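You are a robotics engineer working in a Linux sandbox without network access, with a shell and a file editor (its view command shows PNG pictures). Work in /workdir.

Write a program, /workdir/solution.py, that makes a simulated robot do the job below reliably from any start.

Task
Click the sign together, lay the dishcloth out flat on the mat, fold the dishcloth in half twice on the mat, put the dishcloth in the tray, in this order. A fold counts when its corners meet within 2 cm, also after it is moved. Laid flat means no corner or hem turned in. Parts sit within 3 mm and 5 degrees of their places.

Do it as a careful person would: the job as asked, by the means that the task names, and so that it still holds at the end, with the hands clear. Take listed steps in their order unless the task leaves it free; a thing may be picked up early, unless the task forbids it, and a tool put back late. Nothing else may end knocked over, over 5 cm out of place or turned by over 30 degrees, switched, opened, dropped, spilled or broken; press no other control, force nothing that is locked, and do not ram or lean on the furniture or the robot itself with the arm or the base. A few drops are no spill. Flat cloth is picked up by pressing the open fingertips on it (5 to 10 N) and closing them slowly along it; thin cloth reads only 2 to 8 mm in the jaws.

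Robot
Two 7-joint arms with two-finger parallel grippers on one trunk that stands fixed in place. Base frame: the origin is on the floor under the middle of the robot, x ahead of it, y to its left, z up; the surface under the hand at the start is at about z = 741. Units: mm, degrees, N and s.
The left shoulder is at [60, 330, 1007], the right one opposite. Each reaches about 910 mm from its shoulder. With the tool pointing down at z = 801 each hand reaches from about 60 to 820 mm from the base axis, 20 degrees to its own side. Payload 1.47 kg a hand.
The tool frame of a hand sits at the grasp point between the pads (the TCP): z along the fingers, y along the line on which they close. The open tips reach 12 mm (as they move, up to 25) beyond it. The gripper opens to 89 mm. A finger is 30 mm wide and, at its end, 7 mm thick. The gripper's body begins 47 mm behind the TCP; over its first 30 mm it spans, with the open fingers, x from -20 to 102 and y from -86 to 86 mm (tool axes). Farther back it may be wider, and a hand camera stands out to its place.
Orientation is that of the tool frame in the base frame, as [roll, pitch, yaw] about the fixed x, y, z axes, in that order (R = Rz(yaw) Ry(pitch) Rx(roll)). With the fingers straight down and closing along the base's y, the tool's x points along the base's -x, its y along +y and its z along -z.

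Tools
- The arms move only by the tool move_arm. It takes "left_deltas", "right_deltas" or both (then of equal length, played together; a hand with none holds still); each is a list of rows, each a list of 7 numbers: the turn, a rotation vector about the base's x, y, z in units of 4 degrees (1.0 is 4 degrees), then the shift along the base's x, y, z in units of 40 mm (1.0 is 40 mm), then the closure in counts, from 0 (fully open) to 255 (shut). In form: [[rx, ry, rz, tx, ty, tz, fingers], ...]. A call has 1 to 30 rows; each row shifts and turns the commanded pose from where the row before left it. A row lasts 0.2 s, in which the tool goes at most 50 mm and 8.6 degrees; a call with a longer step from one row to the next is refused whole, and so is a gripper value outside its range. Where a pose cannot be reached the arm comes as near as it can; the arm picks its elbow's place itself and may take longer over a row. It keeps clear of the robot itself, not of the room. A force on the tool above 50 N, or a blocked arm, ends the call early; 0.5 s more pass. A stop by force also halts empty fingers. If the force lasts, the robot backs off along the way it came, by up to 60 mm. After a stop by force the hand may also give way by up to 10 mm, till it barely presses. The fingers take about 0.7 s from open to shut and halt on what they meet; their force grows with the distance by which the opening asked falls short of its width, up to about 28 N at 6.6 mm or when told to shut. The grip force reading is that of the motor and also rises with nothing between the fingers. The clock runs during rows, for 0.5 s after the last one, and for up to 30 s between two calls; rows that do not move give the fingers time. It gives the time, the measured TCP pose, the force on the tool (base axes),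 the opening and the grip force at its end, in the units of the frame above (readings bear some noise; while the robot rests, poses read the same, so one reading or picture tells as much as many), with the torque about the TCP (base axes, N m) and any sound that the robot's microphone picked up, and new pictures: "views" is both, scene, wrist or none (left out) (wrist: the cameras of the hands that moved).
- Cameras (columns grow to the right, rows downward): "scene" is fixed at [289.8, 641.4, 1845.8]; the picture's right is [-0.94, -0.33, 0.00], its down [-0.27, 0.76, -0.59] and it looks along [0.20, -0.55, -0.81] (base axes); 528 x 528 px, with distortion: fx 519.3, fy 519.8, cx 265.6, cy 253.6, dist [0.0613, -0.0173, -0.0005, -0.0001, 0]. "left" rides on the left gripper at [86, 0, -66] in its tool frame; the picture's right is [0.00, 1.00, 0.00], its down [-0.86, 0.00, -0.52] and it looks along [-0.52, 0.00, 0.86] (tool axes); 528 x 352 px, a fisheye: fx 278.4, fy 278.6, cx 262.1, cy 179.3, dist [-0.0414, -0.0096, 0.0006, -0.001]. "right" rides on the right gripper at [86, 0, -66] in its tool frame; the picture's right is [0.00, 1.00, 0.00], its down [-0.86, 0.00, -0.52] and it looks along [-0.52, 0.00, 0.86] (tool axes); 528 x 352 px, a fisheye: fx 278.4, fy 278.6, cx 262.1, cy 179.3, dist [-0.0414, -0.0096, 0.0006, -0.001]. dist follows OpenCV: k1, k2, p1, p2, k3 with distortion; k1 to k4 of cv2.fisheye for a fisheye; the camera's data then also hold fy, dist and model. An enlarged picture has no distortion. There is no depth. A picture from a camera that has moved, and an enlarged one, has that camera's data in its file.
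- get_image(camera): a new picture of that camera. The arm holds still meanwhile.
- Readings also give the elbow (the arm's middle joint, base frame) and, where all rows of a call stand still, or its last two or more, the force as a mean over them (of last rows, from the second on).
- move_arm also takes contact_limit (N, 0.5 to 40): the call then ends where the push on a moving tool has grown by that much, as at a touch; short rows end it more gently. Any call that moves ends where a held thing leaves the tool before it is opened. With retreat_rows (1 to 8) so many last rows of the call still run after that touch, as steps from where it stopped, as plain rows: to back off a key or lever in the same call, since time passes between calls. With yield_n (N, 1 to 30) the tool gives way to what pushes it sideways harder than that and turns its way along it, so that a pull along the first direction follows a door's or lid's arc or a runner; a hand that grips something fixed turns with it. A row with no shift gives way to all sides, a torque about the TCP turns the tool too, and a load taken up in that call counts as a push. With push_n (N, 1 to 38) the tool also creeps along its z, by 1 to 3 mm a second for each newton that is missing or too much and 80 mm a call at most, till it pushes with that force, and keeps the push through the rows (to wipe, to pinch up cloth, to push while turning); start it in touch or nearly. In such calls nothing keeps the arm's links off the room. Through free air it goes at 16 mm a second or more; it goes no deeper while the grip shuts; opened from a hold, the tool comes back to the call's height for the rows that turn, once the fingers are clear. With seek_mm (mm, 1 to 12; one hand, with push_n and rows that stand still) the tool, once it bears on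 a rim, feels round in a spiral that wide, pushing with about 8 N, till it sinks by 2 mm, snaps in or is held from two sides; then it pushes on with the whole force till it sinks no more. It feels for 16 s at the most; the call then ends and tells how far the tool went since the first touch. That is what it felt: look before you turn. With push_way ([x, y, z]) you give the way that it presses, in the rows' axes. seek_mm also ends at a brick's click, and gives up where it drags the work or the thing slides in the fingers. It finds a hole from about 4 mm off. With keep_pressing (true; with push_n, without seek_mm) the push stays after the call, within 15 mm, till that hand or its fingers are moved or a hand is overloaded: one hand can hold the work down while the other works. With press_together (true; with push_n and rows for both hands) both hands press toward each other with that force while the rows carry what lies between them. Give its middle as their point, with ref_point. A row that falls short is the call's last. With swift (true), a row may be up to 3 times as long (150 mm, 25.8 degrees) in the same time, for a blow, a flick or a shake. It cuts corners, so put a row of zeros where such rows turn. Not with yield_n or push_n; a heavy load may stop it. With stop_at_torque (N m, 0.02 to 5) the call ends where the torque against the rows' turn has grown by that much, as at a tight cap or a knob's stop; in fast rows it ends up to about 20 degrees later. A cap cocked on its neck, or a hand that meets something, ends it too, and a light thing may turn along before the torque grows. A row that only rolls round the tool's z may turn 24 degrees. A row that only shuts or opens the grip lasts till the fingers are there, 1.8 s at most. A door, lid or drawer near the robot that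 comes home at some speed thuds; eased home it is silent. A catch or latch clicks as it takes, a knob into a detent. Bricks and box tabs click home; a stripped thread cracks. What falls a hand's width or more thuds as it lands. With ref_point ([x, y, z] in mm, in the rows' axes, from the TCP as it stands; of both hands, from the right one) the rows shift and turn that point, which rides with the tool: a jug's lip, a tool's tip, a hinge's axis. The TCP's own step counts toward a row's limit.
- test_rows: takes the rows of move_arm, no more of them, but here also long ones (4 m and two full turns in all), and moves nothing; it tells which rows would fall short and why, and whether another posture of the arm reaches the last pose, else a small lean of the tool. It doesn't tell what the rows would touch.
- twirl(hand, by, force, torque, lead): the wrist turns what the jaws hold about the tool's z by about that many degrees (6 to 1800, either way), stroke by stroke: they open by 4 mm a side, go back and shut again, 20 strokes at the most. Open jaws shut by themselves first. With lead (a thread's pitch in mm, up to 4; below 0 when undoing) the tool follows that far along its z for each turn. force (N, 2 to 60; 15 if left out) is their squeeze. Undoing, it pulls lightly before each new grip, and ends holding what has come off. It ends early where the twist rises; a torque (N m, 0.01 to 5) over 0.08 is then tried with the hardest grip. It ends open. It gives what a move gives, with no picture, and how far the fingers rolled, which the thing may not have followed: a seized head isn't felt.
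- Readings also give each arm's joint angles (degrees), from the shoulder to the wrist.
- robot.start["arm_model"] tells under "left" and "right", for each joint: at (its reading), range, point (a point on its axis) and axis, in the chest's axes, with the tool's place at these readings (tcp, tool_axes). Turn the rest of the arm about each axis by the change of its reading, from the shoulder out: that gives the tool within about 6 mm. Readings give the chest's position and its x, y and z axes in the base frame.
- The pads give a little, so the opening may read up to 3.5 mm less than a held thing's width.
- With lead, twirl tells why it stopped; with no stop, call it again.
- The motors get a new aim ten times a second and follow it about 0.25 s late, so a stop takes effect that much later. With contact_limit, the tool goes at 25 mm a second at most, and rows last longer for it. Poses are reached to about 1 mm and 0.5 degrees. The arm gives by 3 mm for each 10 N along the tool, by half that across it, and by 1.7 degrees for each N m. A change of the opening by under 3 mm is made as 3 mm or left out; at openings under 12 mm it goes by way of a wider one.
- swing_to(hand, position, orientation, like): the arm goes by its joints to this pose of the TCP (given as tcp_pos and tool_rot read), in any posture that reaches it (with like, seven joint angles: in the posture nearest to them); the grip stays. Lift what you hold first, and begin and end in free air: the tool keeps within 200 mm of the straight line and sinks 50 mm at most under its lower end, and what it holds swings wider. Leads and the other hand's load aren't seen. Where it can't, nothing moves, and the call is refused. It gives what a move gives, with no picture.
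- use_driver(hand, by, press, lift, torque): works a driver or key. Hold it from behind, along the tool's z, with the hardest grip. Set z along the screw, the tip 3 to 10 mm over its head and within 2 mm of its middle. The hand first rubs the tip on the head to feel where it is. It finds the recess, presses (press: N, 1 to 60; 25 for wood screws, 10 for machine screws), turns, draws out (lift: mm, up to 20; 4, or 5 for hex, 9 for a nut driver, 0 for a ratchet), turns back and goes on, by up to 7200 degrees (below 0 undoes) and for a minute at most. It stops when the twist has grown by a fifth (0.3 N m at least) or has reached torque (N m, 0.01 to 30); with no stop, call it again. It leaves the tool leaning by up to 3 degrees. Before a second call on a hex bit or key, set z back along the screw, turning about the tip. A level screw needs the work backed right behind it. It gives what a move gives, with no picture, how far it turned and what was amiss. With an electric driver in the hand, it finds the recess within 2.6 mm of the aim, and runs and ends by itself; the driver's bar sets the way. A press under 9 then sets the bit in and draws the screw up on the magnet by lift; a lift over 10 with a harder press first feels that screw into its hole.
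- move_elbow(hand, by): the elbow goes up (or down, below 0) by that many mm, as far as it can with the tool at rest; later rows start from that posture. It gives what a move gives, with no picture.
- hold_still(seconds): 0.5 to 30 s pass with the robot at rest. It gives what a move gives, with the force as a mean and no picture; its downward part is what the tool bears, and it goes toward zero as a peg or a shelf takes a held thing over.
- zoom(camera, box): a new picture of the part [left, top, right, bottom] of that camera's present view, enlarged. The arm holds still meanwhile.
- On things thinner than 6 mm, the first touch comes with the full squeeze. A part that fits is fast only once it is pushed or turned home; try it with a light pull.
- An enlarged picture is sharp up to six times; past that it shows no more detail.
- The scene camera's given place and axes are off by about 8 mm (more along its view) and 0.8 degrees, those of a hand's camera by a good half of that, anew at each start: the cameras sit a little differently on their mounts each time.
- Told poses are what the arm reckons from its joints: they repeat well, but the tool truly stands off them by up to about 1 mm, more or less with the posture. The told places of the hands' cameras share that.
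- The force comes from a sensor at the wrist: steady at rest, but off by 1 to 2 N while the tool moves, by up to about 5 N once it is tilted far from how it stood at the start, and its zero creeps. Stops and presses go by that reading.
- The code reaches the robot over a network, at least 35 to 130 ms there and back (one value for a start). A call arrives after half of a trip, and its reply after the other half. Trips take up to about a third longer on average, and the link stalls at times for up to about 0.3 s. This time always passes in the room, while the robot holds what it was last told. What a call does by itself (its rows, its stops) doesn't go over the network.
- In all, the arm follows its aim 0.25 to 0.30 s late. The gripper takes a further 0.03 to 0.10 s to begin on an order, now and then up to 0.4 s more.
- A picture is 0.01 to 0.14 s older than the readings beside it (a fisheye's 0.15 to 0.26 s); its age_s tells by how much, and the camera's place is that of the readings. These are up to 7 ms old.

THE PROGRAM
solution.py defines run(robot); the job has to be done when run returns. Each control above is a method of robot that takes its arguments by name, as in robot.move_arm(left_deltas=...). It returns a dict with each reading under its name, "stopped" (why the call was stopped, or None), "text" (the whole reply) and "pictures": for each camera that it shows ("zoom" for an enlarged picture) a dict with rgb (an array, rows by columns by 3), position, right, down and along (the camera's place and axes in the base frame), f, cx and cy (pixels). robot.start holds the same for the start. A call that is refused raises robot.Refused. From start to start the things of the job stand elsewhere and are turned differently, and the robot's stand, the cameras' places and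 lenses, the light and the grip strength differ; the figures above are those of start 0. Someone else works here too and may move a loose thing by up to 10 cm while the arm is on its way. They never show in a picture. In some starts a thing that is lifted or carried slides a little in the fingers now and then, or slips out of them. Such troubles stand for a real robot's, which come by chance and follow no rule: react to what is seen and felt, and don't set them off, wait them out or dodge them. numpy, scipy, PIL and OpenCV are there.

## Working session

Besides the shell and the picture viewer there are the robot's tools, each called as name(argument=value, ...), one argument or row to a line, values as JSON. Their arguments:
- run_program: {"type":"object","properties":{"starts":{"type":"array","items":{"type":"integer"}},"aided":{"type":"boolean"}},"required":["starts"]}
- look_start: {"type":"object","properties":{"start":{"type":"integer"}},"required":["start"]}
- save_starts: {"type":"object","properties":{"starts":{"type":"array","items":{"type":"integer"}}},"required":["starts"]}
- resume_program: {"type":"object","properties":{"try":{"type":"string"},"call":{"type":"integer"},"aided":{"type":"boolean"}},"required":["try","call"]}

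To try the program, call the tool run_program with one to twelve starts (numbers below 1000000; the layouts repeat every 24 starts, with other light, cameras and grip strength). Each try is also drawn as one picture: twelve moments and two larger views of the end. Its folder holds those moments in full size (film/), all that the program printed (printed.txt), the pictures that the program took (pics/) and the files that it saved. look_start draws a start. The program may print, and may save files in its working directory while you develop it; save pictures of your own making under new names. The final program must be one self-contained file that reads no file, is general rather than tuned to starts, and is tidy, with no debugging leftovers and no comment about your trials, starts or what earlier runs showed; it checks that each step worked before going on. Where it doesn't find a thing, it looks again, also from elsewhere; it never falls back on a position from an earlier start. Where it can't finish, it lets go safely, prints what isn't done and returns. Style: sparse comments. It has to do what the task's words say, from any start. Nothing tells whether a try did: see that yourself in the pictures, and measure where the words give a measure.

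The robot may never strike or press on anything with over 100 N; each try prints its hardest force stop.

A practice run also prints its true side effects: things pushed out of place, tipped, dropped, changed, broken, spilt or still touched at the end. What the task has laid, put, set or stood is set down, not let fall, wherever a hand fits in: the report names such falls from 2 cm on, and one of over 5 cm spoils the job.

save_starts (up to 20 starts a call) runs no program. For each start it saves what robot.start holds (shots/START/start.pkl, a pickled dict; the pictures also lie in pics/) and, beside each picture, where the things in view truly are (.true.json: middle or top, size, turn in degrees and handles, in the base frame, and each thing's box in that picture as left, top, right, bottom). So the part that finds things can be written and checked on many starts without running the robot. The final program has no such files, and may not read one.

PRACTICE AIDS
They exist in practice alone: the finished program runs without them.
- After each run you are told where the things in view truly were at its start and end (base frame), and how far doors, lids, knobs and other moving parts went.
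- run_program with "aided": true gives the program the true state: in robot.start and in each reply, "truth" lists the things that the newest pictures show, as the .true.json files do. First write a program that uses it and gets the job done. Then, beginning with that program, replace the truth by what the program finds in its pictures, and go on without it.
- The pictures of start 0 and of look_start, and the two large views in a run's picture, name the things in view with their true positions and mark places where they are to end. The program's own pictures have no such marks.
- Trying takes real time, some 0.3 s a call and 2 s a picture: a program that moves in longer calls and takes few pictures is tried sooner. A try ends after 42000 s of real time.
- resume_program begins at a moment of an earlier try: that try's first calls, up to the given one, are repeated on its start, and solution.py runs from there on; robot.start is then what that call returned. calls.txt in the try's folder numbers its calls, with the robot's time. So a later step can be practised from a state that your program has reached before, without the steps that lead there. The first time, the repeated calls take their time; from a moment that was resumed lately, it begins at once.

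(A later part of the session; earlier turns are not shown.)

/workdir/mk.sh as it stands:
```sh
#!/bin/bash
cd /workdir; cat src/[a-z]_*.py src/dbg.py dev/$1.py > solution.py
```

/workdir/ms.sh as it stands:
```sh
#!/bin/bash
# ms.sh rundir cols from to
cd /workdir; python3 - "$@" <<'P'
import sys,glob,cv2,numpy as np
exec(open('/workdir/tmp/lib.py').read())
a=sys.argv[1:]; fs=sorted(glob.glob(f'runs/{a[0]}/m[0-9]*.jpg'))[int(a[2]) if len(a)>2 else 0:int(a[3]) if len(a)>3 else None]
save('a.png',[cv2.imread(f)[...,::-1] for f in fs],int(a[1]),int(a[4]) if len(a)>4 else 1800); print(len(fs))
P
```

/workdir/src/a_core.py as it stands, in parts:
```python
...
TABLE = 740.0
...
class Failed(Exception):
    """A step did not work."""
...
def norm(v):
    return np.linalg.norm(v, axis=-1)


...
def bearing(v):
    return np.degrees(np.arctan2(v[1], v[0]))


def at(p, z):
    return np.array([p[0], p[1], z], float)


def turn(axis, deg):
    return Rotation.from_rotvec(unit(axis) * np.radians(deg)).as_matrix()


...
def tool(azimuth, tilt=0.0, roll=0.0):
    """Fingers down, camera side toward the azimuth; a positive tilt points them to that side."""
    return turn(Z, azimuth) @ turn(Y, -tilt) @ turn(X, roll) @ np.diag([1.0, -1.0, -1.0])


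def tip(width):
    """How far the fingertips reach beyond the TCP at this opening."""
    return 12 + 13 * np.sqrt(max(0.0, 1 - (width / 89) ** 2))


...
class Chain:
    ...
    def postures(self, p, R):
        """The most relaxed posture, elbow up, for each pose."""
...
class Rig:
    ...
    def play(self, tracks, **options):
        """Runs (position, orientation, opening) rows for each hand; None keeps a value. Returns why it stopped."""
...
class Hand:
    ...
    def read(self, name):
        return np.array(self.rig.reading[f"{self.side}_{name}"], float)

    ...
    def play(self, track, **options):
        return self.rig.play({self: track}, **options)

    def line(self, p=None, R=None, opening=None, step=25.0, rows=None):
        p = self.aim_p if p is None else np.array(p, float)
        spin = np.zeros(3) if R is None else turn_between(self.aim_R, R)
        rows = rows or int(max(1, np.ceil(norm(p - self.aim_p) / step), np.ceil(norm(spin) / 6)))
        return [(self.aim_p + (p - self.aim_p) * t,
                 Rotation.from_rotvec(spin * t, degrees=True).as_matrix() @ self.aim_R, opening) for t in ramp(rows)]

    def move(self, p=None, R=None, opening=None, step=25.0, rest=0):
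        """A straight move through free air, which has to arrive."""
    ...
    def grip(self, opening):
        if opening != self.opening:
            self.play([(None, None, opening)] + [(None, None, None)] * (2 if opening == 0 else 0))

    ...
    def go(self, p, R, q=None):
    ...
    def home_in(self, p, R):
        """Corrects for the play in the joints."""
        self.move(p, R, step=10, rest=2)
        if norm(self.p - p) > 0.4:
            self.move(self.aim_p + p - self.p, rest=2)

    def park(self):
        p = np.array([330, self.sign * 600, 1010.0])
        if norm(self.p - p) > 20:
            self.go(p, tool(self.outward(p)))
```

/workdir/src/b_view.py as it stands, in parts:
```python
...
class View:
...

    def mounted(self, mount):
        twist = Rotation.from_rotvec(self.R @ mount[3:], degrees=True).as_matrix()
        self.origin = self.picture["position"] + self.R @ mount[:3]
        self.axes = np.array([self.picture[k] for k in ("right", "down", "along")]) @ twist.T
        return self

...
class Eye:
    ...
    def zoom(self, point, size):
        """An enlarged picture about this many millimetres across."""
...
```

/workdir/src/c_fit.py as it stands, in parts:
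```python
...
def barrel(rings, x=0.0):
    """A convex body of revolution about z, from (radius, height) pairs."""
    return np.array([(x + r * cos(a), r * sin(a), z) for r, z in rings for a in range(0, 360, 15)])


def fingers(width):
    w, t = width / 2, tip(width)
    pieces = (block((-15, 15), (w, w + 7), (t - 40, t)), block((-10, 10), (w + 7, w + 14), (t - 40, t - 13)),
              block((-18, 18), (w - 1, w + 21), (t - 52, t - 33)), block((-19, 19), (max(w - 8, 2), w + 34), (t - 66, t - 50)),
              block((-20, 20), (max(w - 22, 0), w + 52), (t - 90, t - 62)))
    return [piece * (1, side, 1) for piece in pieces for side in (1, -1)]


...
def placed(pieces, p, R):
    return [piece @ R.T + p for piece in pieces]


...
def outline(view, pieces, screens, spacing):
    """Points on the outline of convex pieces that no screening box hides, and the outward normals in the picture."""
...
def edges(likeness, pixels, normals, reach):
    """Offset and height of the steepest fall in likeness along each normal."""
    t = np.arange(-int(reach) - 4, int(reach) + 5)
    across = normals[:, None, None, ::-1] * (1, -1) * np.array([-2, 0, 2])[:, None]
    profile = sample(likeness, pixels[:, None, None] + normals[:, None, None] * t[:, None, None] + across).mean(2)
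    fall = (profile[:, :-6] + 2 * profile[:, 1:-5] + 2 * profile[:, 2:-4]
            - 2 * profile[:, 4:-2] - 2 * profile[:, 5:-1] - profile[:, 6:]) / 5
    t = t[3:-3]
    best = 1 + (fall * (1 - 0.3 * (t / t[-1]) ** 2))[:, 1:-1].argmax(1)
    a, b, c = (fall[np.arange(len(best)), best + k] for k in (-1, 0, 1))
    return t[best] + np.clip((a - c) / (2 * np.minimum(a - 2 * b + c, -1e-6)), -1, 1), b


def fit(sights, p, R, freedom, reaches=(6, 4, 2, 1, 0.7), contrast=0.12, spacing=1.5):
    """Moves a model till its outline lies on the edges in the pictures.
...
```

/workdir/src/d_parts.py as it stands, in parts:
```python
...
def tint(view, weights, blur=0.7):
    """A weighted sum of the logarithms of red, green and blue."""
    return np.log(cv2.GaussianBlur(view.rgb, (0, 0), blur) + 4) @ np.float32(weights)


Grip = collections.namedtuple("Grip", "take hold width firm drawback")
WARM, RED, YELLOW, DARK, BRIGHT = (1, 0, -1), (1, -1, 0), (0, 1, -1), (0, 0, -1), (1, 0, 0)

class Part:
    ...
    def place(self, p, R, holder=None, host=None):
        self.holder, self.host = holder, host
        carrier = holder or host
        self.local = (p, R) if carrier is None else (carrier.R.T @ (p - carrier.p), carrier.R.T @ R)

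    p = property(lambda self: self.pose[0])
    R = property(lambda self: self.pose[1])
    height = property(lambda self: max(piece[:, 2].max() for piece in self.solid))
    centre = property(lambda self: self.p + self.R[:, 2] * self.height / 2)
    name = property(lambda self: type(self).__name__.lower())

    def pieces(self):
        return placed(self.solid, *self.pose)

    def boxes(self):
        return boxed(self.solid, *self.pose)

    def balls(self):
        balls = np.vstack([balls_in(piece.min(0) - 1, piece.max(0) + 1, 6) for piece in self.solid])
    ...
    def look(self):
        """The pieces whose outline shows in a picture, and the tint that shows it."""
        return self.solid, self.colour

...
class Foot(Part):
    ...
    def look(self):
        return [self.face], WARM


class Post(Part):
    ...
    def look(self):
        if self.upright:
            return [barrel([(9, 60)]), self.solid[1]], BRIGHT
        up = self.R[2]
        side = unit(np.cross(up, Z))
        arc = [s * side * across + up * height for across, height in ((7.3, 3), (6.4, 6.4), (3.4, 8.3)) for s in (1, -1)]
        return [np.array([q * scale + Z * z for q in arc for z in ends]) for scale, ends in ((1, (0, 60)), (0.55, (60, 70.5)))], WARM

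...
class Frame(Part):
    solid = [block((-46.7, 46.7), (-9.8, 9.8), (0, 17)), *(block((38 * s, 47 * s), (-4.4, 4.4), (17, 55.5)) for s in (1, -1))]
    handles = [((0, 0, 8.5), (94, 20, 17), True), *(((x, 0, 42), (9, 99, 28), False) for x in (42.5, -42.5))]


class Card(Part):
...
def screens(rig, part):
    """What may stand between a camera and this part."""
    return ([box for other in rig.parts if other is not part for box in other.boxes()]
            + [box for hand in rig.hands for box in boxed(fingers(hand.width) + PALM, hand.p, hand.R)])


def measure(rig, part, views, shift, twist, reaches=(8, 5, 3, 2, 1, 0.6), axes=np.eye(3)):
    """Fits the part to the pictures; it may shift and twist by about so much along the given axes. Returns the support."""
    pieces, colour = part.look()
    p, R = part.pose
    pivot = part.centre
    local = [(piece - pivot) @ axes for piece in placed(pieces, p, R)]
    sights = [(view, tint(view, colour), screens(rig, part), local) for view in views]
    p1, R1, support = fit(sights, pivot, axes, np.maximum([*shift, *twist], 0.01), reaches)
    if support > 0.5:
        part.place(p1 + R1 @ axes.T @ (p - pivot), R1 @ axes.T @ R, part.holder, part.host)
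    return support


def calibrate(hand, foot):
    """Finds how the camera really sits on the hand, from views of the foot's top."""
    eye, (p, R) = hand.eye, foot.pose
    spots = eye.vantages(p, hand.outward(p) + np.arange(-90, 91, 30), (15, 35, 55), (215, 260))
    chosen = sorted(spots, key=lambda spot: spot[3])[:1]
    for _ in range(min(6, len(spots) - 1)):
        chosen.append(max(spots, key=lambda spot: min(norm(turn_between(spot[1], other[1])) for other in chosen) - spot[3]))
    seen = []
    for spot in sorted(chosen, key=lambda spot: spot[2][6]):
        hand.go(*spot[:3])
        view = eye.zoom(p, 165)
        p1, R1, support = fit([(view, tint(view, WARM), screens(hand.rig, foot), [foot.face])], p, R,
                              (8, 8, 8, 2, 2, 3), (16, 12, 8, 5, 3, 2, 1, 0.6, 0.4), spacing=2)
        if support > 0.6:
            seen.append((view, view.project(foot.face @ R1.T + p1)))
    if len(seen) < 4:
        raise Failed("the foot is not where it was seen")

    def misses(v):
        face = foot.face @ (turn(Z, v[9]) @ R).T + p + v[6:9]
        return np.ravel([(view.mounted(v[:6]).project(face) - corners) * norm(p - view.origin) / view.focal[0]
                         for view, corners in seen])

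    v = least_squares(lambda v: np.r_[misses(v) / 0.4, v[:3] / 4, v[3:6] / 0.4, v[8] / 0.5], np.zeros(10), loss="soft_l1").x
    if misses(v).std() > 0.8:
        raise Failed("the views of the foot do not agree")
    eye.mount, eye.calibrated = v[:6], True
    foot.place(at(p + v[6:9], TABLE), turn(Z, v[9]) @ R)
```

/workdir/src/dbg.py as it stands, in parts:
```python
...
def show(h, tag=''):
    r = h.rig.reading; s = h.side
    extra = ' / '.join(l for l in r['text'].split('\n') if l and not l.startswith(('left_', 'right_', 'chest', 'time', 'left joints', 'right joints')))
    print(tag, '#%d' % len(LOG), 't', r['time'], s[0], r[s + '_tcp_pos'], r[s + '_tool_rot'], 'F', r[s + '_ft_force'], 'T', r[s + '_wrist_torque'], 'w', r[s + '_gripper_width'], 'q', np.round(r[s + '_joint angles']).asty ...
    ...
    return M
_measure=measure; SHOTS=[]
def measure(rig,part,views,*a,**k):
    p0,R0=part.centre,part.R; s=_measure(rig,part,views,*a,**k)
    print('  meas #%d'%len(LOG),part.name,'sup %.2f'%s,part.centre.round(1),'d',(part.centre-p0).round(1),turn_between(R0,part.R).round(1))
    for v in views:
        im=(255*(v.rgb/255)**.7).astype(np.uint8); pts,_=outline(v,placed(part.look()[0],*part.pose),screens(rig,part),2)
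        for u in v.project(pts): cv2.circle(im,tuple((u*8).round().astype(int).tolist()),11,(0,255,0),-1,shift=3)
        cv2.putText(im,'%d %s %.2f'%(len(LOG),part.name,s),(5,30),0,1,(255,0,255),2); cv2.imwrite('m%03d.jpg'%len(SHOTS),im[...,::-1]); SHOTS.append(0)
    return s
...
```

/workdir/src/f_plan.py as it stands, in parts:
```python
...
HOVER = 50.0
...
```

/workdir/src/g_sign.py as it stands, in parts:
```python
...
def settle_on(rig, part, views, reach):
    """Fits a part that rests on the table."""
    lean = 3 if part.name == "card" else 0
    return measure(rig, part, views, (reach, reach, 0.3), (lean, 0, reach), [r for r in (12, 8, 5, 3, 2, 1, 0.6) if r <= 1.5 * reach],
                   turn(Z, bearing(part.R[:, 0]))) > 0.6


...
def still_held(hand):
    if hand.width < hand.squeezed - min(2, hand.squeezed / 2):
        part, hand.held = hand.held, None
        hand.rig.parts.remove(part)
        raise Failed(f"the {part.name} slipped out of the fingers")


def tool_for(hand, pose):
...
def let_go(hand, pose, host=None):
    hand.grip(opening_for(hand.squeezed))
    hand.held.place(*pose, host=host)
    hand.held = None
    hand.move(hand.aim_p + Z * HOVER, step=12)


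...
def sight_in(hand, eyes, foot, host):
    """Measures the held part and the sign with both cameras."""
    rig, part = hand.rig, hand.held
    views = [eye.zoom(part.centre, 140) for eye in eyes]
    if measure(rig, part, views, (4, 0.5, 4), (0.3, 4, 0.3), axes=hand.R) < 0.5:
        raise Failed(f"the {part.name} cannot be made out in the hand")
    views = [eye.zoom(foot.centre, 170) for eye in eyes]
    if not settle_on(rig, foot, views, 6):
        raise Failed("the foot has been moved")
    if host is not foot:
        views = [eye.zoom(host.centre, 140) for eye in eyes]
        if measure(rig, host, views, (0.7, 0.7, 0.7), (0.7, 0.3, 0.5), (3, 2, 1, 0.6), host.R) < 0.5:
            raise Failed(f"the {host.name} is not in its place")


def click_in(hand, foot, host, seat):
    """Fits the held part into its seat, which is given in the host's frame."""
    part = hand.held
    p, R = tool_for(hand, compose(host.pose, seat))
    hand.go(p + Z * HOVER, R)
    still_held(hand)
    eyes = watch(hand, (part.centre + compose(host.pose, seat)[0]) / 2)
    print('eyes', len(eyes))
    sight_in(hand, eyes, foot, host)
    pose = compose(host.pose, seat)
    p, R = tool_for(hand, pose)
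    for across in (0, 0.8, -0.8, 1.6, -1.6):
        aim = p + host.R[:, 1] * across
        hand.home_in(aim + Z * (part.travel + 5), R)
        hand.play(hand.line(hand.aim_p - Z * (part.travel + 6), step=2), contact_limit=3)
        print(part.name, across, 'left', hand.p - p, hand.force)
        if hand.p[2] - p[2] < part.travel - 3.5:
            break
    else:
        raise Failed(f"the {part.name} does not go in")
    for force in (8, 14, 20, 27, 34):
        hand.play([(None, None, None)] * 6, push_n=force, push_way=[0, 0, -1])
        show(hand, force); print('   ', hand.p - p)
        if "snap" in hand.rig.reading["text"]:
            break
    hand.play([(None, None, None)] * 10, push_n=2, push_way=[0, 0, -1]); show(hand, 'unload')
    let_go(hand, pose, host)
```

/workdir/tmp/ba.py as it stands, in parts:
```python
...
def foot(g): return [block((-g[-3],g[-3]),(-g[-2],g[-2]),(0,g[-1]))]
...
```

View /workdir/tmp/a.png

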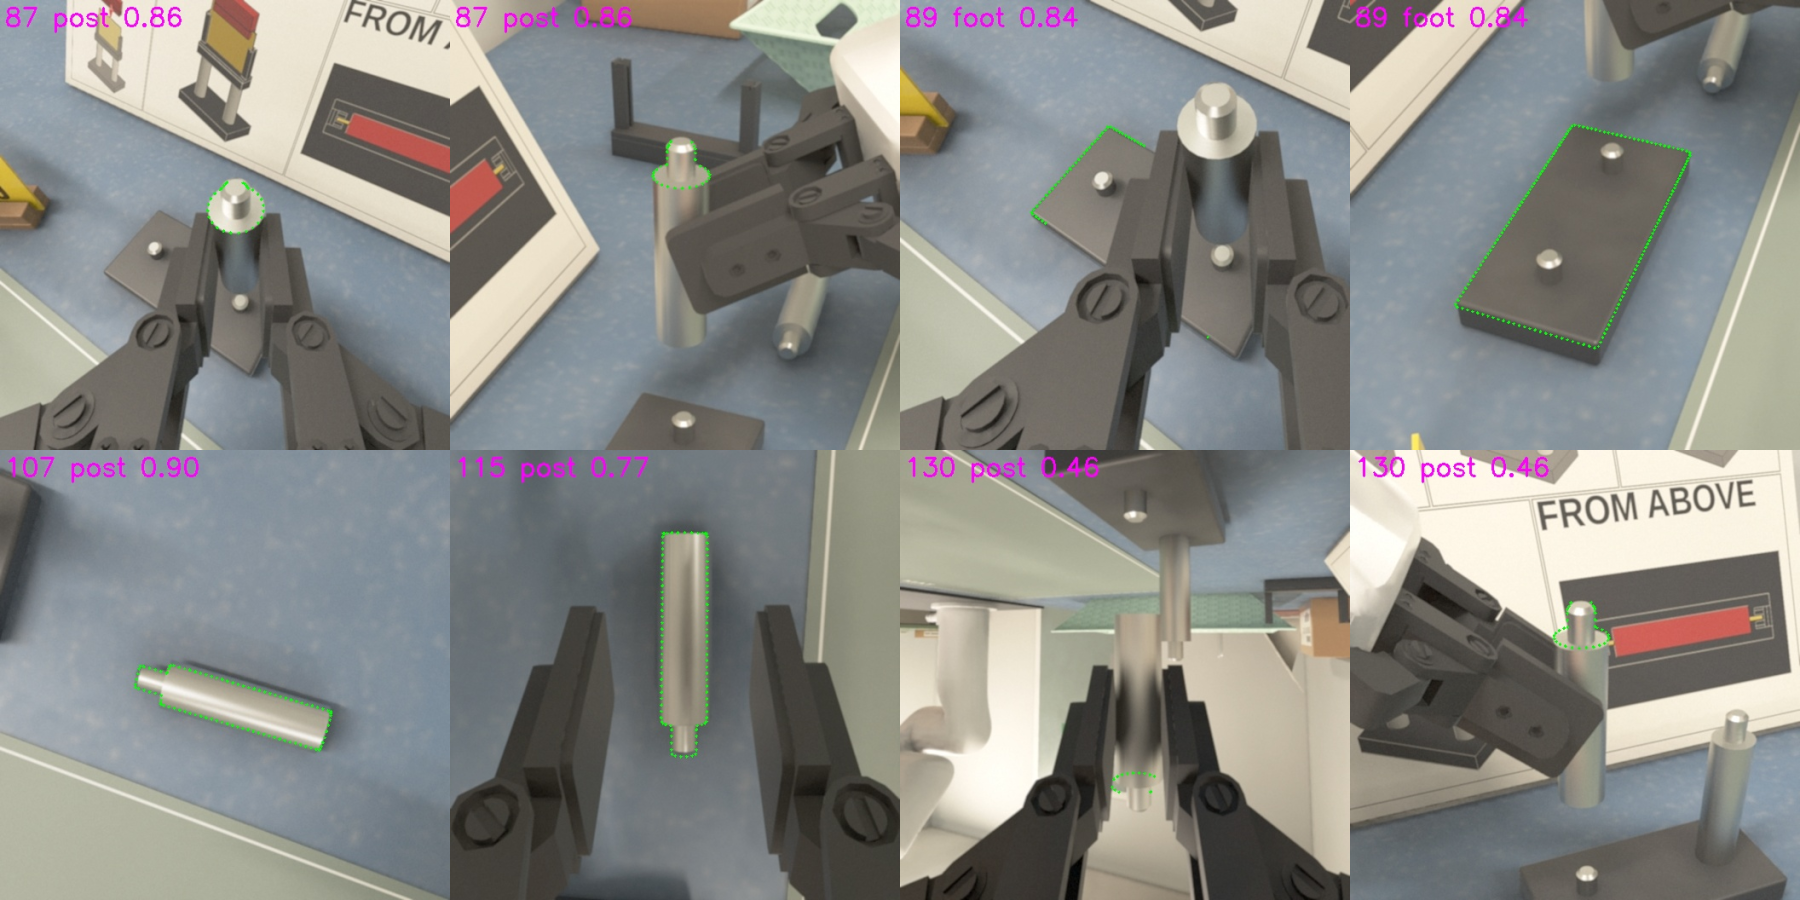

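```bash
cd /workdir && python3 - <<'E'
s=open('src/c_fit.py').read()
s=s.replace('''    """Offset and height of the steepest fall in likeness along each normal."""''','''    """Offset and height of the steepest fall in likeness along each normal; in a colour picture any change counts."""''')
s=s.replace('''    t = t[3:-3]
''','''    fall, t = fall if likeness.ndim == 2 else norm(fall), t[3:-3]
''')
open('src/c_fit.py','w').write(s)
s=open('src/d_parts.py').read()
s=s.replace("WARM, RED, YELLOW, DARK, BRIGHT = (1, 0, -1), (1, -1, 0), (0, 1, -1), (0, 0, -1), (1, 0, 0)","WARM, RED, YELLOW, DARK = (1, 0, -1), (1, -1, 0), (0, 1, -1), (0, 0, -1)\nANY = ((0.3, 1, 0.5), (0.3, 0, -1), (0.3, -1, 0.5))")
s=s.replace("            return [barrel([(9, 60)]), self.solid[1]], BRIGHT","            return self.solid, ANY")
open('src/d_parts.py','w').write(s)
s=open('src/g_sign.py').read()
s=s.replace('''    if measure(rig, part, views, (4, 0.5, 4), (0.3, 4, 0.3), axes=hand.R) < 0.5:
        raise Failed(f"the {part.name} cannot be made out in the hand")
''','''    measure(rig, part, views, (4, 0.5, 4), (0.3, 4, 0.3), axes=hand.R)
''')
s=s.replace('''        if measure(rig, host, views, (0.7, 0.7, 0.7), (0.7, 0.3, 0.5), (3, 2, 1, 0.6), host.R) < 0.5:
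            raise Failed(f"the {host.name} is not in its place")
''','''        measure(rig, host, views, (0.7, 0.7, 0.7), (0.7, 0.3, 0.5), (3, 2, 1, 0.6), host.R)
''')
old=s[s.index("    for force in (8, 14, 20, 27, 34):"):]
new='''    clicked = push(hand, (8, 14, 19))
    let_go(hand, pose, host)
    if not clicked:
        press_home(hand.rig, part)


def push(hand, forces):
    """Pushes down ever harder till a click is heard, then eases off."""
    still, clicked = [(None, None, None)] * 6, False
    for force in forces:
        hand.play(still, push_n=force, push_way=[0, 0, -1])
        show(hand, force)
        clicked = "snap" in hand.rig.reading["text"]
        if clicked:
            break
    hand.play(still * 2, push_n=2, push_way=[0, 0, -1])
    return clicked


def press_home(rig, part):
    """Presses on the part from above with shut fingers."""
    top = part.p + part.R[:, 2] * part.crown
    poses = [(top - R[:, 2] * tip(0), R) for R in (tool(bearing(part.R[:, 0]) + spin) for spin in (0, 180))]
    strains = [(hand.chain.postures(*pose)[1][0], hand, pose) for hand in rig.hands for pose in poses]
    _, hand, (p, R) = min(strains, key=lambda way: way[0])
    hand.other.park()
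    hand.grip(0)
    hand.go(p + Z * (part.height - part.crown + 30), R)
    hand.move(p + Z * 14)
    hand.play(hand.line(p - Z * 3, step=3), contact_limit=3)
    print('press left', hand.p - p)
    clicked = push(hand, (15, 26, 38, 38))
    hand.move(p + Z * (part.height - part.crown + 30))
    return clicked
'''
s=s.replace(old,new)
open('src/g_sign.py','w').write(s)
s=open('src/d_parts.py').read()
s=s.replace('''    name = property(lambda self: type(self).__name__.lower())
''','''    crown = height
    name = property(lambda self: type(self).__name__.lower())
''')
s=s.replace('''    handles = [((0, 0, 8.5), (94, 20, 17), True), *(((x, 0, 42), (9, 99, 28), False) for x in (42.5, -42.5))]
''','''    handles = [((0, 0, 8.5), (94, 20, 17), True), *(((x, 0, 42), (9, 99, 28), False) for x in (42.5, -42.5))]
    crown = 17
''')
open('src/d_parts.py','w').write(s)
s=open('src/dbg.py').read()
s=s.replace('''    p0,R0=part.centre,part.R; s=_measure(rig,part,views,*a,**k)
''','''    p0,R0=part.centre,part.R; before=part.pose; s=_measure(rig,part,views,*a,**k)
    if KEEP: pickle.dump(dict(name=part.name,before=before,after=part.pose,held=bool(part.holder),a=a,k=k,screens=[(b.centre,b.R,b.half*2) for b in screens(rig,part)],views=[({**v.picture,'rgb':cv2.imencode('.png',v.picture['rgb'])[1]},v.p,v.R,v.width,v.mount) for v in views]),open('m%03d.pkl'%len(SHOTS),'wb'))
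''').replace("_measure=measure; SHOTS=[]","_measure=measure; SHOTS=[]; KEEP=True")
open('src/dbg.py','w').write(s)
s=open('src/b_view.py').read()
s=s.replace('''    def mounted(self, mount):
''','''    def mounted(self, mount):
        self.mount = mount
''')
open('src/b_view.py','w').write(s)
E
./mk.sh e39
```

```text
(no output)
```

run_program(
  starts=[103],
  aided=true,
)

```text
start 103: the program crashed; ended at 193 s after 129 calls; force stops 0; side effects: price foot is still touched; price post0 is still touched; picture: runs/055_start103/film.png
truly, at the start (base frame, mm): card frame middle [712.0, -244.0, 768.0], turned 175.0 degrees; offer card middle [581.0, 219.0, 778.0], turned -60.0 degrees; header clip middle [592.0, 334.0, 755.0], turned -137.0 degrees; sign post middle [651.0, -147.0, 749.0], turned -98.0 degrees; sign post middle [597.0, -94.0, 749.0], turned 95.0 degrees; dishcloth middle [361.0, 337.0, 739.0], its own corners [[212.0, 542.0, 741.0], [173.0, 276.0, 679.0], [502.0, 141.0, 742.0], [592.0, 407.0, 741.0]], 100% lying open; mat top [390.0, -50.0, 741.0], turned -90.0 degrees; show tray top [499.0, -434.0, 744.0], turned -95.0 degrees; card block middle [579.0, 218.0, 750.0], turned -60.0 degrees; sign foot middle [615.0, 50.0, 752.0], turned -90.0 degrees; tray middle [499.0, -434.0, 771.0], turned -95.0 degrees; leaflet middle [812.0, 90.0, 873.0], turned -90.0 degrees
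truly, at the end (base frame, mm): card frame middle [712.0, -244.0, 768.0], turned 175.0 degrees; offer card middle [581.0, 219.0, 778.0], turned -60.0 degrees; header clip middle [592.0, 334.0, 755.0], turned -137.0 degrees; sign post middle [302.0, -565.0, 993.0], turned 87.0 degrees; sign post middle [559.0, -173.0, 750.0], turned -140.0 degrees; dishcloth middle [361.0, 337.0, 739.0], its own corners [[212.0, 542.0, 741.0], [173.0, 276.0, 679.0], [502.0, 141.0, 742.0], [592.0, 407.0, 741.0]], 100% lying open; mat top [390.0, -50.0, 741.0], turned -90.0 degrees; show tray top [499.0, -434.0, 744.0], turned -95.0 degrees; sign foot middle [356.0, -586.0, 984.0], turned -166.0 degrees; leaflet middle [812.0, 90.0, 873.0], turned -90.0 degrees; card block middle [579.0, 218.0, 750.0], turned -60.0 degrees; tray middle [499.0, -434.0, 771.0], turned -95.0 degrees
[1.19, 3.75, 3.38, -0.02, 0.28, -0.04] [615.33  49.91 740.  ]
[1.12, 3.54, 1.81, 0.24, -0.95, -0.22] [614.75  50.05 740.  ]
  meas #69 post sup 0.84 [ 650.5 -146.9  749.1] d [-0.5  0.1  0.1] [ 0.  -0.   0.6]
PLAN #69 post right True
  meas #73 post sup 0.77 [ 650.1 -146.3  749.2] d [-0.4  0.6  0.1] [ 0.  -0.   0.1]
width 18.0
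eyes 2
  meas #87 post sup 0.88 [616.6  18.4 839.5] d [1.4 0.7 0. ] [ 0.1 -0.1 -0. ]
  meas #89 foot sup 0.83 [615.8  50.7 752.6] d [1.1 0.6 0.1] [-0.   0.   0.5]
post 0 left [ 0.18 -0.09  0.46] [-0.5 -0.2  0.7]
8 #93 t 136.4 r [597.4, 7.7, 794.3] [179.6, -70.5, 30.7] F [-2.5, -1.6, 7.2] T [-0.03, 0.03, -0.08] w 18.0 q [33, 54, 0, 121, 3, -65, -1] 
14 #94 t 138.2 r [599.3, 8.6, 793.4] [179.7, -71.1, 30.7] F [-1.6, -1.6, 12.9] T [0.06, -0.08, -0.03] w 18.0 q [33, 54, 0, 120, 3, -66, -1] 
19 #95 t 140.0 r [599.9, 9.4, 791.0] [179.7, -71.7, 30.6] F [-1.0, -0.9, 17.2] T [0.06, -0.13, -0.07] w 18.0 q [33, 55, 0, 119, 3, -66, -1] 
press left [ 0.71 -0.3  -2.86]
15 #106 t 161.0 r [616.2, 18.6, 811.5] [-179.8, -0.1, 30.5] F [-0.1, -0.3, 0.3] T [0.04, -0.03, -0.01] w 8.8 q [31, 46, 1, 75, 0, 58, 2] 
26 #107 t 162.8 r [619.0, 19.2, 789.1] [-179.9, -0.3, 30.3] F [-3.5, -4.0, 16.8] T [-0.15, 0.26, -0.03] w 8.8 q [31, 49, 1, 75, -1, 56, 2] 
38 #108 t 164.6 r [620.6, 21.1, 778.9] [-179.9, -0.4, 30.5] F [-10.2, -6.9, 35.3] T [-0.41, 0.6, 0.03] w 8.8 q [31, 50, 1, 74, -1, 55, 2] 
38 #109 t 166.4 r [620.6, 21.2, 778.9] [-179.9, -0.3, 30.5] F [-11.1, -7.5, 36.8] T [-0.44, 0.64, 0.04] w 8.8 q [31, 50, 1, 74, -1, 55, 2] 
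  T sign post [([575.0, 0.0, 862.0], 162.0, 71, [840.0, 885.0]), ([559.0, -173.0, 750.0], -140.0, 89, [738.0, 761.0])]
  meas #117 post sup 0.00 [597. -94. 749.] d [0. 0. 0.] [0. 0. 0.]
  meas #120 post sup 0.00 [597. -94. 749.] d [0. 0. 0.] [0. 0. 0.]
  meas #125 post sup 0.00 [597. -94. 749.] d [0. 0. 0.] [0. 0. 0.]
  meas #128 post sup 0.00 [597. -94. 749.] d [0. 0. 0.] [0. 0. 0.]
Traceback (most recent call last):
  File "solution.py", line 1093, in run
    inspect(rig,part)
    ~~~~~~~^^^^^^^^^^
  File "solution.py", line 868, in inspect
    raise Failed(f"the {part.name} is not where it was seen")
<run_path>.Failed: the post is not where it was seen
```

```bash
cd /workdir && python3 - <<'E'
s=open('src/g_sign.py').read()
s=s.replace('''    hand.grip(0)
    hand.go(p + Z * (part.height - part.crown + 30), R)
    hand.move(p + Z * 14)
''','''    hand.go(p + Z * (part.height - part.crown + 30), R)
    hand.grip(0)
    hand.move(p + Z * 14)
''')
s=s.replace('''    hand.held.place(*pose, host=host)
    hand.held = None
    hand.move(hand.aim_p + Z * HOVER, step=12)
''','''    part, hand.held = hand.held, None
    part.place(*pose, host=host)
    top = max(piece[:, 2].max() for piece in part.pieces())
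    hand.move(at(hand.aim_p, max(hand.aim_p[2] + HOVER, top + 40)), step=12)
''')
s=s.replace('''    hand.play(still * 2, push_n=2, push_way=[0, 0, -1])
    return clicked
''','''    hand.play(still * 2, push_n=2, push_way=[0, 0, -1])
    show(hand, 'ease')
    return clicked or "snap" in hand.rig.reading["text"]
''')
open('src/g_sign.py','w').write(s)
E
./mk.sh e39
```

```text
(no output)
```

run_program(
  starts=[103],
  aided=true,
)

```text
start 103: the program crashed; ended at 276 s after 191 calls; force stops 0; side effects: price frame is still touched; picture: runs/056_start103/film.png
truly, at the start (base frame, mm): card frame middle [712.0, -244.0, 768.0], turned 175.0 degrees; offer card middle [581.0, 219.0, 778.0], turned -60.0 degrees; header clip middle [592.0, 334.0, 755.0], turned -137.0 degrees; sign post middle [651.0, -147.0, 749.0], turned -98.0 degrees; sign post middle [597.0, -94.0, 749.0], turned 95.0 degrees; dishcloth middle [361.0, 337.0, 739.0], its own corners [[212.0, 542.0, 741.0], [173.0, 276.0, 679.0], [502.0, 141.0, 742.0], [592.0, 407.0, 741.0]], 100% lying open; mat top [390.0, -50.0, 741.0], turned -90.0 degrees; show tray top [499.0, -434.0, 744.0], turned -95.0 degrees; card block middle [579.0, 218.0, 750.0], turned -60.0 degrees; sign foot middle [615.0, 50.0, 752.0], turned -90.0 degrees; tray middle [499.0, -434.0, 771.0], turned -95.0 degrees; leaflet middle [812.0, 90.0, 873.0], turned -90.0 degrees
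truly, at the end (base frame, mm): card frame middle [614.0, 49.0, 891.0], turned -91.0 degrees; offer card middle [581.0, 219.0, 778.0], turned -60.0 degrees; header clip middle [592.0, 334.0, 755.0], turned -137.0 degrees; sign post middle [613.0, 17.0, 790.0], turned -153.0 degrees; sign post middle [614.0, 81.0, 790.0], turned 65.0 degrees; dishcloth middle [361.0, 337.0, 739.0], its own corners [[212.0, 542.0, 741.0], [173.0, 276.0, 679.0], [502.0, 141.0, 742.0], [592.0, 407.0, 741.0]], 100% lying open; mat top [390.0, -50.0, 741.0], turned -90.0 degrees; show tray top [499.0, -434.0, 744.0], turned -95.0 degrees; sign foot middle [614.0, 49.0, 752.0], turned -91.0 degrees; leaflet middle [812.0, 90.0, 873.0], turned -90.0 degrees; card block middle [579.0, 218.0, 750.0], turned -60.0 degrees
849.3] [-179.8, -0.2, 30.5] F [0.0, -0.2, 1.2] T [0.05, -0.02, -0.01] w 0.0 q [32, 44, 0, 74, 0, 63, 1] 
  T sign post [([613.0, 17.0, 790.0], -153.0, 0, [754.0, 825.0]), ([597.0, -94.0, 749.0], 95.0, 90, [740.0, 758.0])]
  meas #114 post sup 0.93 [596.2 -93.9 749. ] d [-0.8  0.1  0. ] [ 0.   0.  -0.2]
PLAN #114 post left True
  meas #122 post sup 0.87 [595.8 -94.1 749. ] d [-0.4 -0.2  0. ] [ 0.  -0.   0.4]
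width 18.0
eyes 2
  meas #137 post sup 0.73 [616.4  83.2 839.4] d [-0.1  0.4 -1.3] [ 0.7 -0.1  0. ]
  meas #139 foot sup 0.63 [614.3  49.3 751.9] d [-1.6 -1.2 -1.2] [ 0.  -0.  -1.6]
post 0 left [-0.32 -0.02  8.43] [ 0.1  0.5 -0.7]
post 0.8 left [ 0.78 -0.42  9.63] [-0.2  0.7 -0.1]
post -0.8 left [-0.92 -0.12  1.43] [0.4 0.5 0.6]
8 #149 t 225.8 l [622.2, 100.6, 799.0] [179.6, 55.9, 68.6] F [-2.3, 1.7, 7.6] T [-0.09, 0.21, -0.11] w 18.0 q [-2, 53, 10, 79, 47, 75, 50] 
14 #150 t 227.7 l [622.7, 100.7, 798.9] [179.2, 56.1, 68.2] F [-2.3, 2.4, 13.3] T [-0.16, 0.26, -0.13] w 18.0 q [-2, 53, 10, 79, 47, 75, 50] 
19 #151 t 229.5 l [622.3, 100.6, 797.8] [179.4, 56.4, 68.0] F [-8.0, 4.6, 19.2] T [-0.24, 0.39, -0.2] w 18.0 q [-2, 53, 10, 78, 47, 76, 50] heard: snap
ease #152 t 232.5 l [622.0, 100.6, 798.1] [179.5, 55.7, 68.6] F [0.4, -0.1, 0.5] T [-0.09, 0.03, -0.03] w 18.0 q [-2, 52, 10, 79, 47, 75, 50] 
  T sign post [([613.0, 17.0, 790.0], -153.0, 0, [754.0, 825.0]), ([614.0, 81.0, 790.0], 65.0, 0, [754.0, 825.0])]
  meas #163 frame sup 0.68 [ 711.7 -243.6  767.7] d [-0.3  0.4 -0. ] [ 0.   0.  -0.1]
PLAN #163 frame right True
  meas #167 frame sup 0.81 [ 712.2 -243.9  767.6] d [ 0.4 -0.3 -0.1] [ 0. -0.  0.]
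width 20.1
eyes 2
  meas #185 frame sup 0.62 [614.1  50.2 889.6] d [-0.   1.1 -1. ] [ 0.3  0.  -0. ]
  meas #187 foot sup 0.42 [614.3  49.3 751.9] d [0. 0. 0.] [0. 0. 0.]
Traceback (most recent call last):
  File "solution.py", line 1099, in run
    if final: click_in(hand,foot,host,(np.array(seat,float),host.R.T@pose[1]))
              ~~~~~~~~^^^^^^^^^^^^^^^^^^^^^^^^^^^^^^^^^^^^^^^^^^^^^^^^^^^^^^^^
  File "solution.py", line 976, in click_in
    sight_in(hand, eyes, foot, host)
    ~~~~~~~~^^^^^^^^^^^^^^^^^^^^^^^^
  File "solution.py", line 962, in sight_in
    raise Failed("the foot has been moved")
<run_path>.Failed: the foot has been moved
```

```bash
cd /workdir && head -22 runs/056_start103/printed.txt | cut -c1-200; rm -f tmp/a.png && ./ms.sh 056_start103 4 8 20 1800
```

```text
[0.98, 3.86, 2.86, 0.02, 0.41, -0.03] [615.36  49.93 740.  ]
[1.46, 3.28, 1.75, 0.13, -1.03, -0.14] [614.73  50.02 740.  ]
  meas #69 post sup 0.80 [ 650.3 -147.1  749. ] d [-0.7 -0.1  0. ] [-0.   0.  -0.4]
PLAN #69 post right True
  meas #73 post sup 0.81 [ 649.9 -146.9  749.1] d [-0.3  0.2  0.1] [ 0.  -0.   0.2]
width 18.0
eyes 2
  meas #87 post sup 0.90 [615.3  18.9 839.8] d [0.2 0.4 0.5] [-0.2  0.  -0. ]
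  meas #89 foot sup 0.83 [615.9  50.5 753.2] d [1.2 0.5 0.7] [-0.  -0.   0.7]
post 0 left [-0.1   0.35  0.43] [-0.5 -1.1  1.8]
8 #93 t 135.0 r [598.3, 8.0, 794.4] [-179.2, -70.7, 29.9] F [-1.8, -1.9, 6.9] T [0.0, 0.01, -0.02] w 18.0 q [32, 54, 1, 121, 2, -65, -1] 
14 #94 t 136.8 r [599.7, 8.4, 793.8] [-179.2, -71.3, 29.9] F [-2.2, -1.9, 12.7] T [0.06, -0.1, -0.06] w 18.0 q [32, 54, 1, 120, 2, -66, -1] 
19 #95 t 138.6 r [601.0, 9.8, 791.3] [-179.1, -71.8, 29.8] F [-1.8, -1.6, 17.6] T [0.08, -0.12, -0.05] w 18.0 q [32, 56, 1, 119, 2, -66, 0] 
ease #96 t 141.7 r [599.4, 9.0, 793.1] [-179.1, -70.5, 29.8] F [2.8, 1.5, 1.4] T [0.05, -0.08, -0.05] w 18.0 q [32, 54, 1, 120, 2, -65, -1] 
press left [ 1.2   0.26 -0.06]
15 #106 t 160.7 r [619.3, 21.3, 850.3] [-179.8, -1.0, 30.5] F [-0.5, 0.0, 14.9] T [-0.01, 0.05, -0.01] w 0.0 q [32, 44, 0, 74, 0, 62, 1] 
26 #107 t 162.5 r [619.7, 20.8, 849.3] [-179.7, -1.1, 30.5] F [-5.9, -4.3, 27.2] T [-0.1, 0.37, -0.01] w 0.0 q [32, 44, 0, 74, 0, 62, 1] heard: snap
ease #108 t 165.5 r [616.5, 18.0, 849.3] [-179.8, -0.2, 30.5] F [0.0, -0.2, 1.2] T [0.05, -0.02, -0.01] w 0.0 q [32, 44, 0, 74, 0, 63, 1] 
  T sign post [([613.0, 17.0, 790.0], -153.0, 0, [754.0, 825.0]), ([597.0, -94.0, 749.0], 95.0, 90, [740.0, 758.0])]
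  meas #114 post sup 0.93 [596.2 -93.9 749. ] d [-0.8  0.1  0. ] [ 0.   0.  -0.2]
PLAN #114 post left True
  meas #122 post sup 0.87 [595.8 -94.1 749. ] d [-0.4 -0.2  0. ] [ 0.  -0.   0.4]
10
```

View /workdir/tmp/a.png

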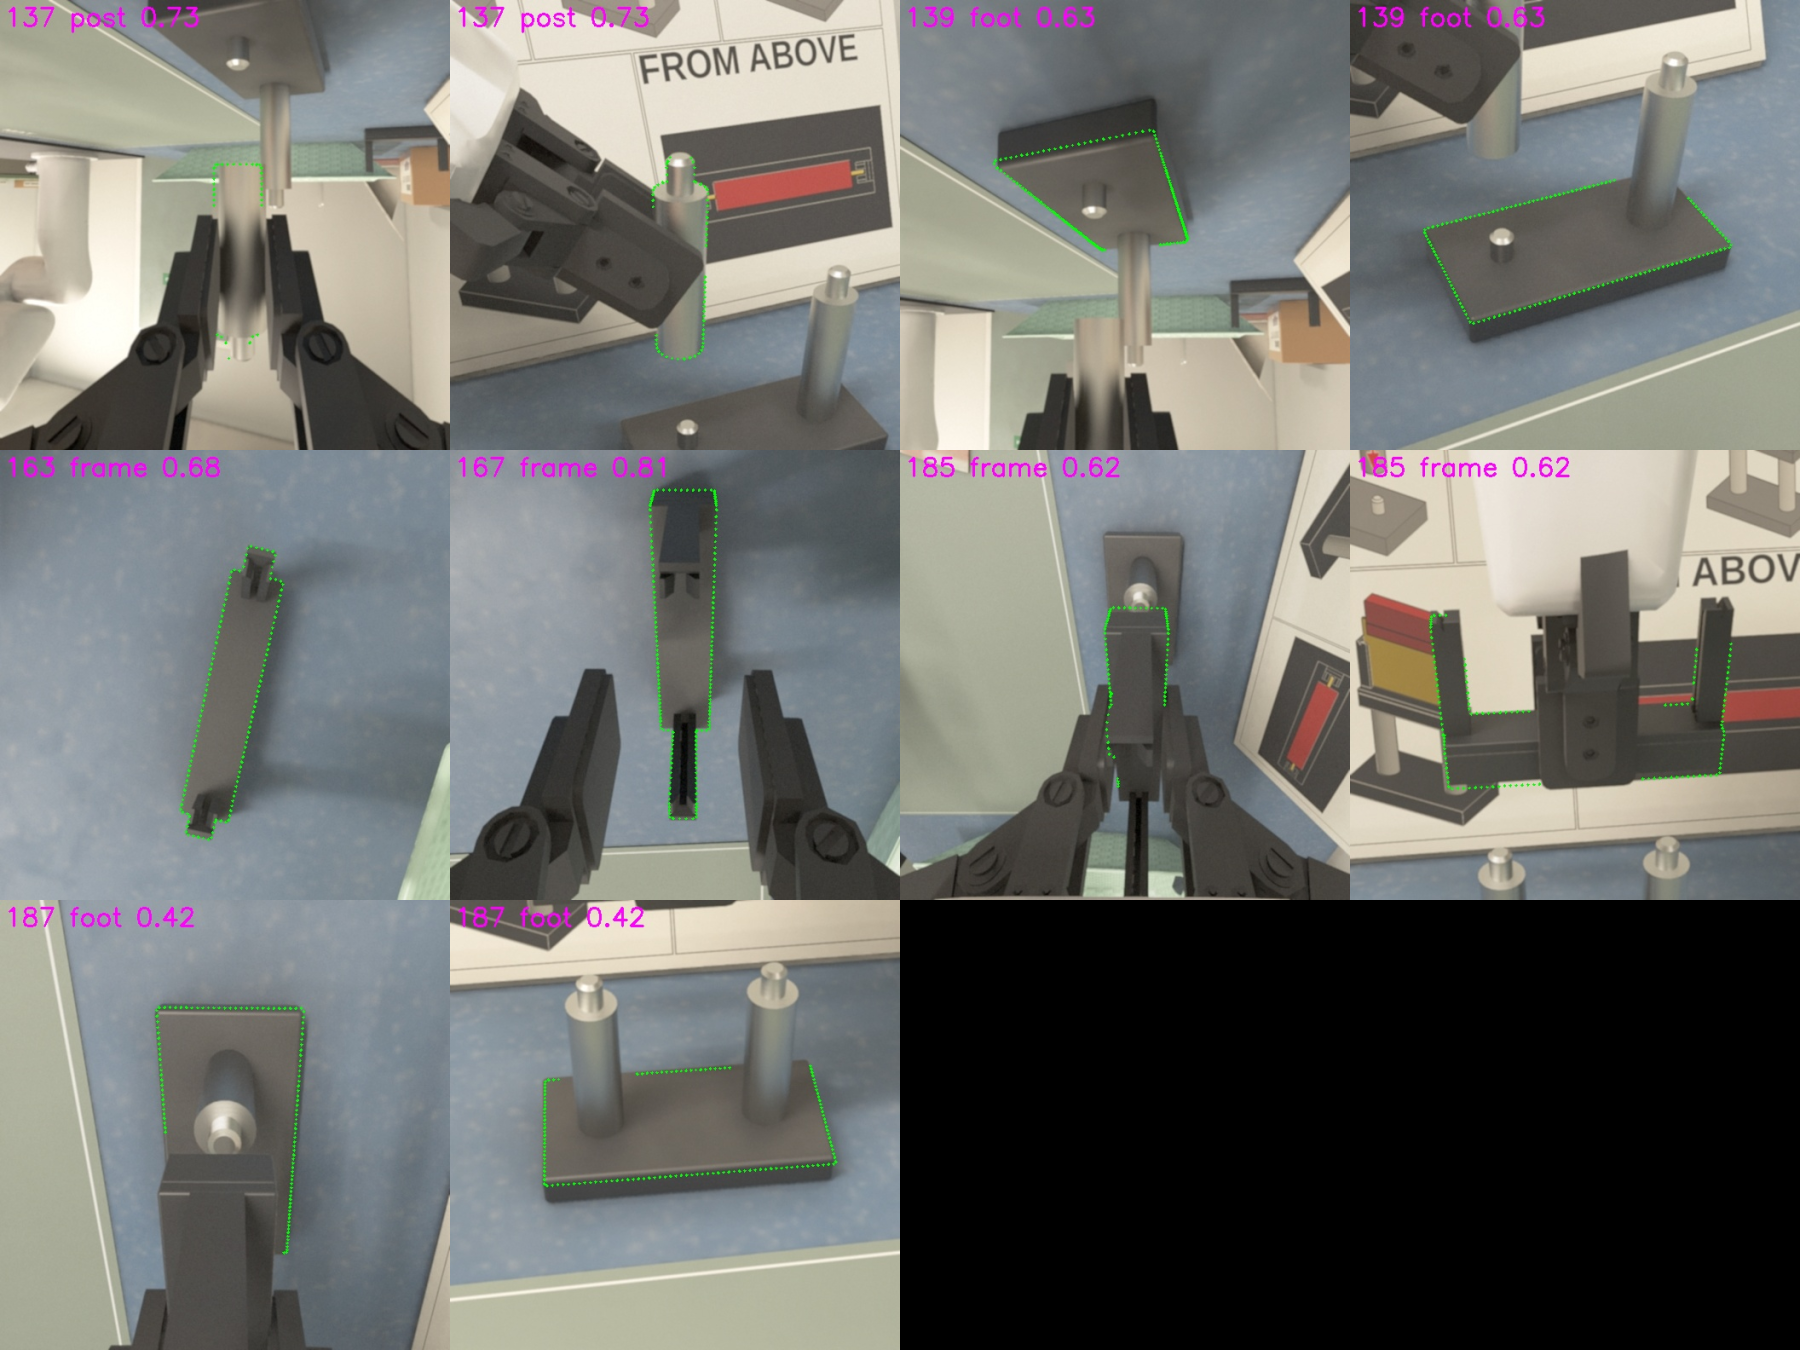

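```bash
cd /workdir && python3 - <<'E'
s=open('src/d_parts.py').read()
old=s[s.index("def measure(rig"):s.index("def calibrate")]
new='''def measure(rig, part, views, shift, twist, reaches=(8, 5, 3, 2, 1, 0.6), axes=np.eye(3)):
    """Fits the part and all on it to the pictures; it may shift and twist by about so much along the given axes."""
    (p, R), pivot, sights = part.pose, part.centre, []
    for member in (other for other in rig.parts if other.stands_on(part)):
        pieces, colour = member.look()
        local = [(piece - pivot) @ axes for piece in placed(pieces, *member.pose)]
        sights += [(view, tint(view, colour), screens(rig, member), local) for view in views]
    p1, R1, support = fit(sights, pivot, axes, np.maximum([*shift, *twist], 0.01), reaches)
    if support > 0.4:
        part.place(p1 + R1 @ axes.T @ (p - pivot), R1 @ axes.T @ R, part.holder, part.host)
    return support


'''
s=s.replace(old,new)
s=s.replace('''    def pieces(self):
        return placed(self.solid''','''    def stands_on(self, other):
        return self is other or (self.host is not None and self.host.stands_on(other))

    def pieces(self):
        return placed(self.solid''')
open('src/d_parts.py','w').write(s)
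s=open('src/g_sign.py').read()
s=s.replace("turn(Z, bearing(part.R[:, 0]))) > 0.6","turn(Z, bearing(part.R[:, 0]))) > 0.4")
old=s[s.index("    for across in (0, 0.8"):s.index("    clicked = push(hand, (8, 14, 19))")]
new='''    for along, across in ((0, 0), (0, 1), (0, -1), (1.3, 0), (-1.3, 0), (0, 2), (0, -2)):
        aim = p + host.R @ (along, across, 0)
        hand.home_in(aim + Z * (part.travel + 5), R)
        hand.play(hand.line(hand.aim_p - Z * (part.travel + 6), step=2), contact_limit=3)
        print(part.name, along, across, 'left', hand.p - p, hand.force)
        if hand.p[2] - p[2] > part.travel - 5:
            hand.play([(None, None, None)] * 8, push_n=5, push_way=[0, 0, -1])
            print('  pushed', hand.p - p, hand.force)
        if hand.p[2] - p[2] < part.travel - 5:
            break
    else:
        raise Failed(f"the {part.name} does not go in")
'''
s=s.replace(old,new)
s=s.replace("    views = [eye.zoom(foot.centre, 170) for eye in eyes]","    views = [eye.zoom((foot.centre + host.centre) / 2, 170 + host.p[2] - TABLE) for eye in eyes]")
open('src/g_sign.py','w').write(s)
s=open('src/dbg.py').read()
s=s.replace("pts,_=outline(v,placed(part.look()[0],*part.pose),screens(rig,part),2)","pts=np.vstack([outline(v,placed(m.look()[0],*m.pose),screens(rig,m),2)[0] for m in rig.parts if m.stands_on(part)])")
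open('src/dbg.py','w').write(s)
E
./mk.sh e39
```

```text
(no output)
```

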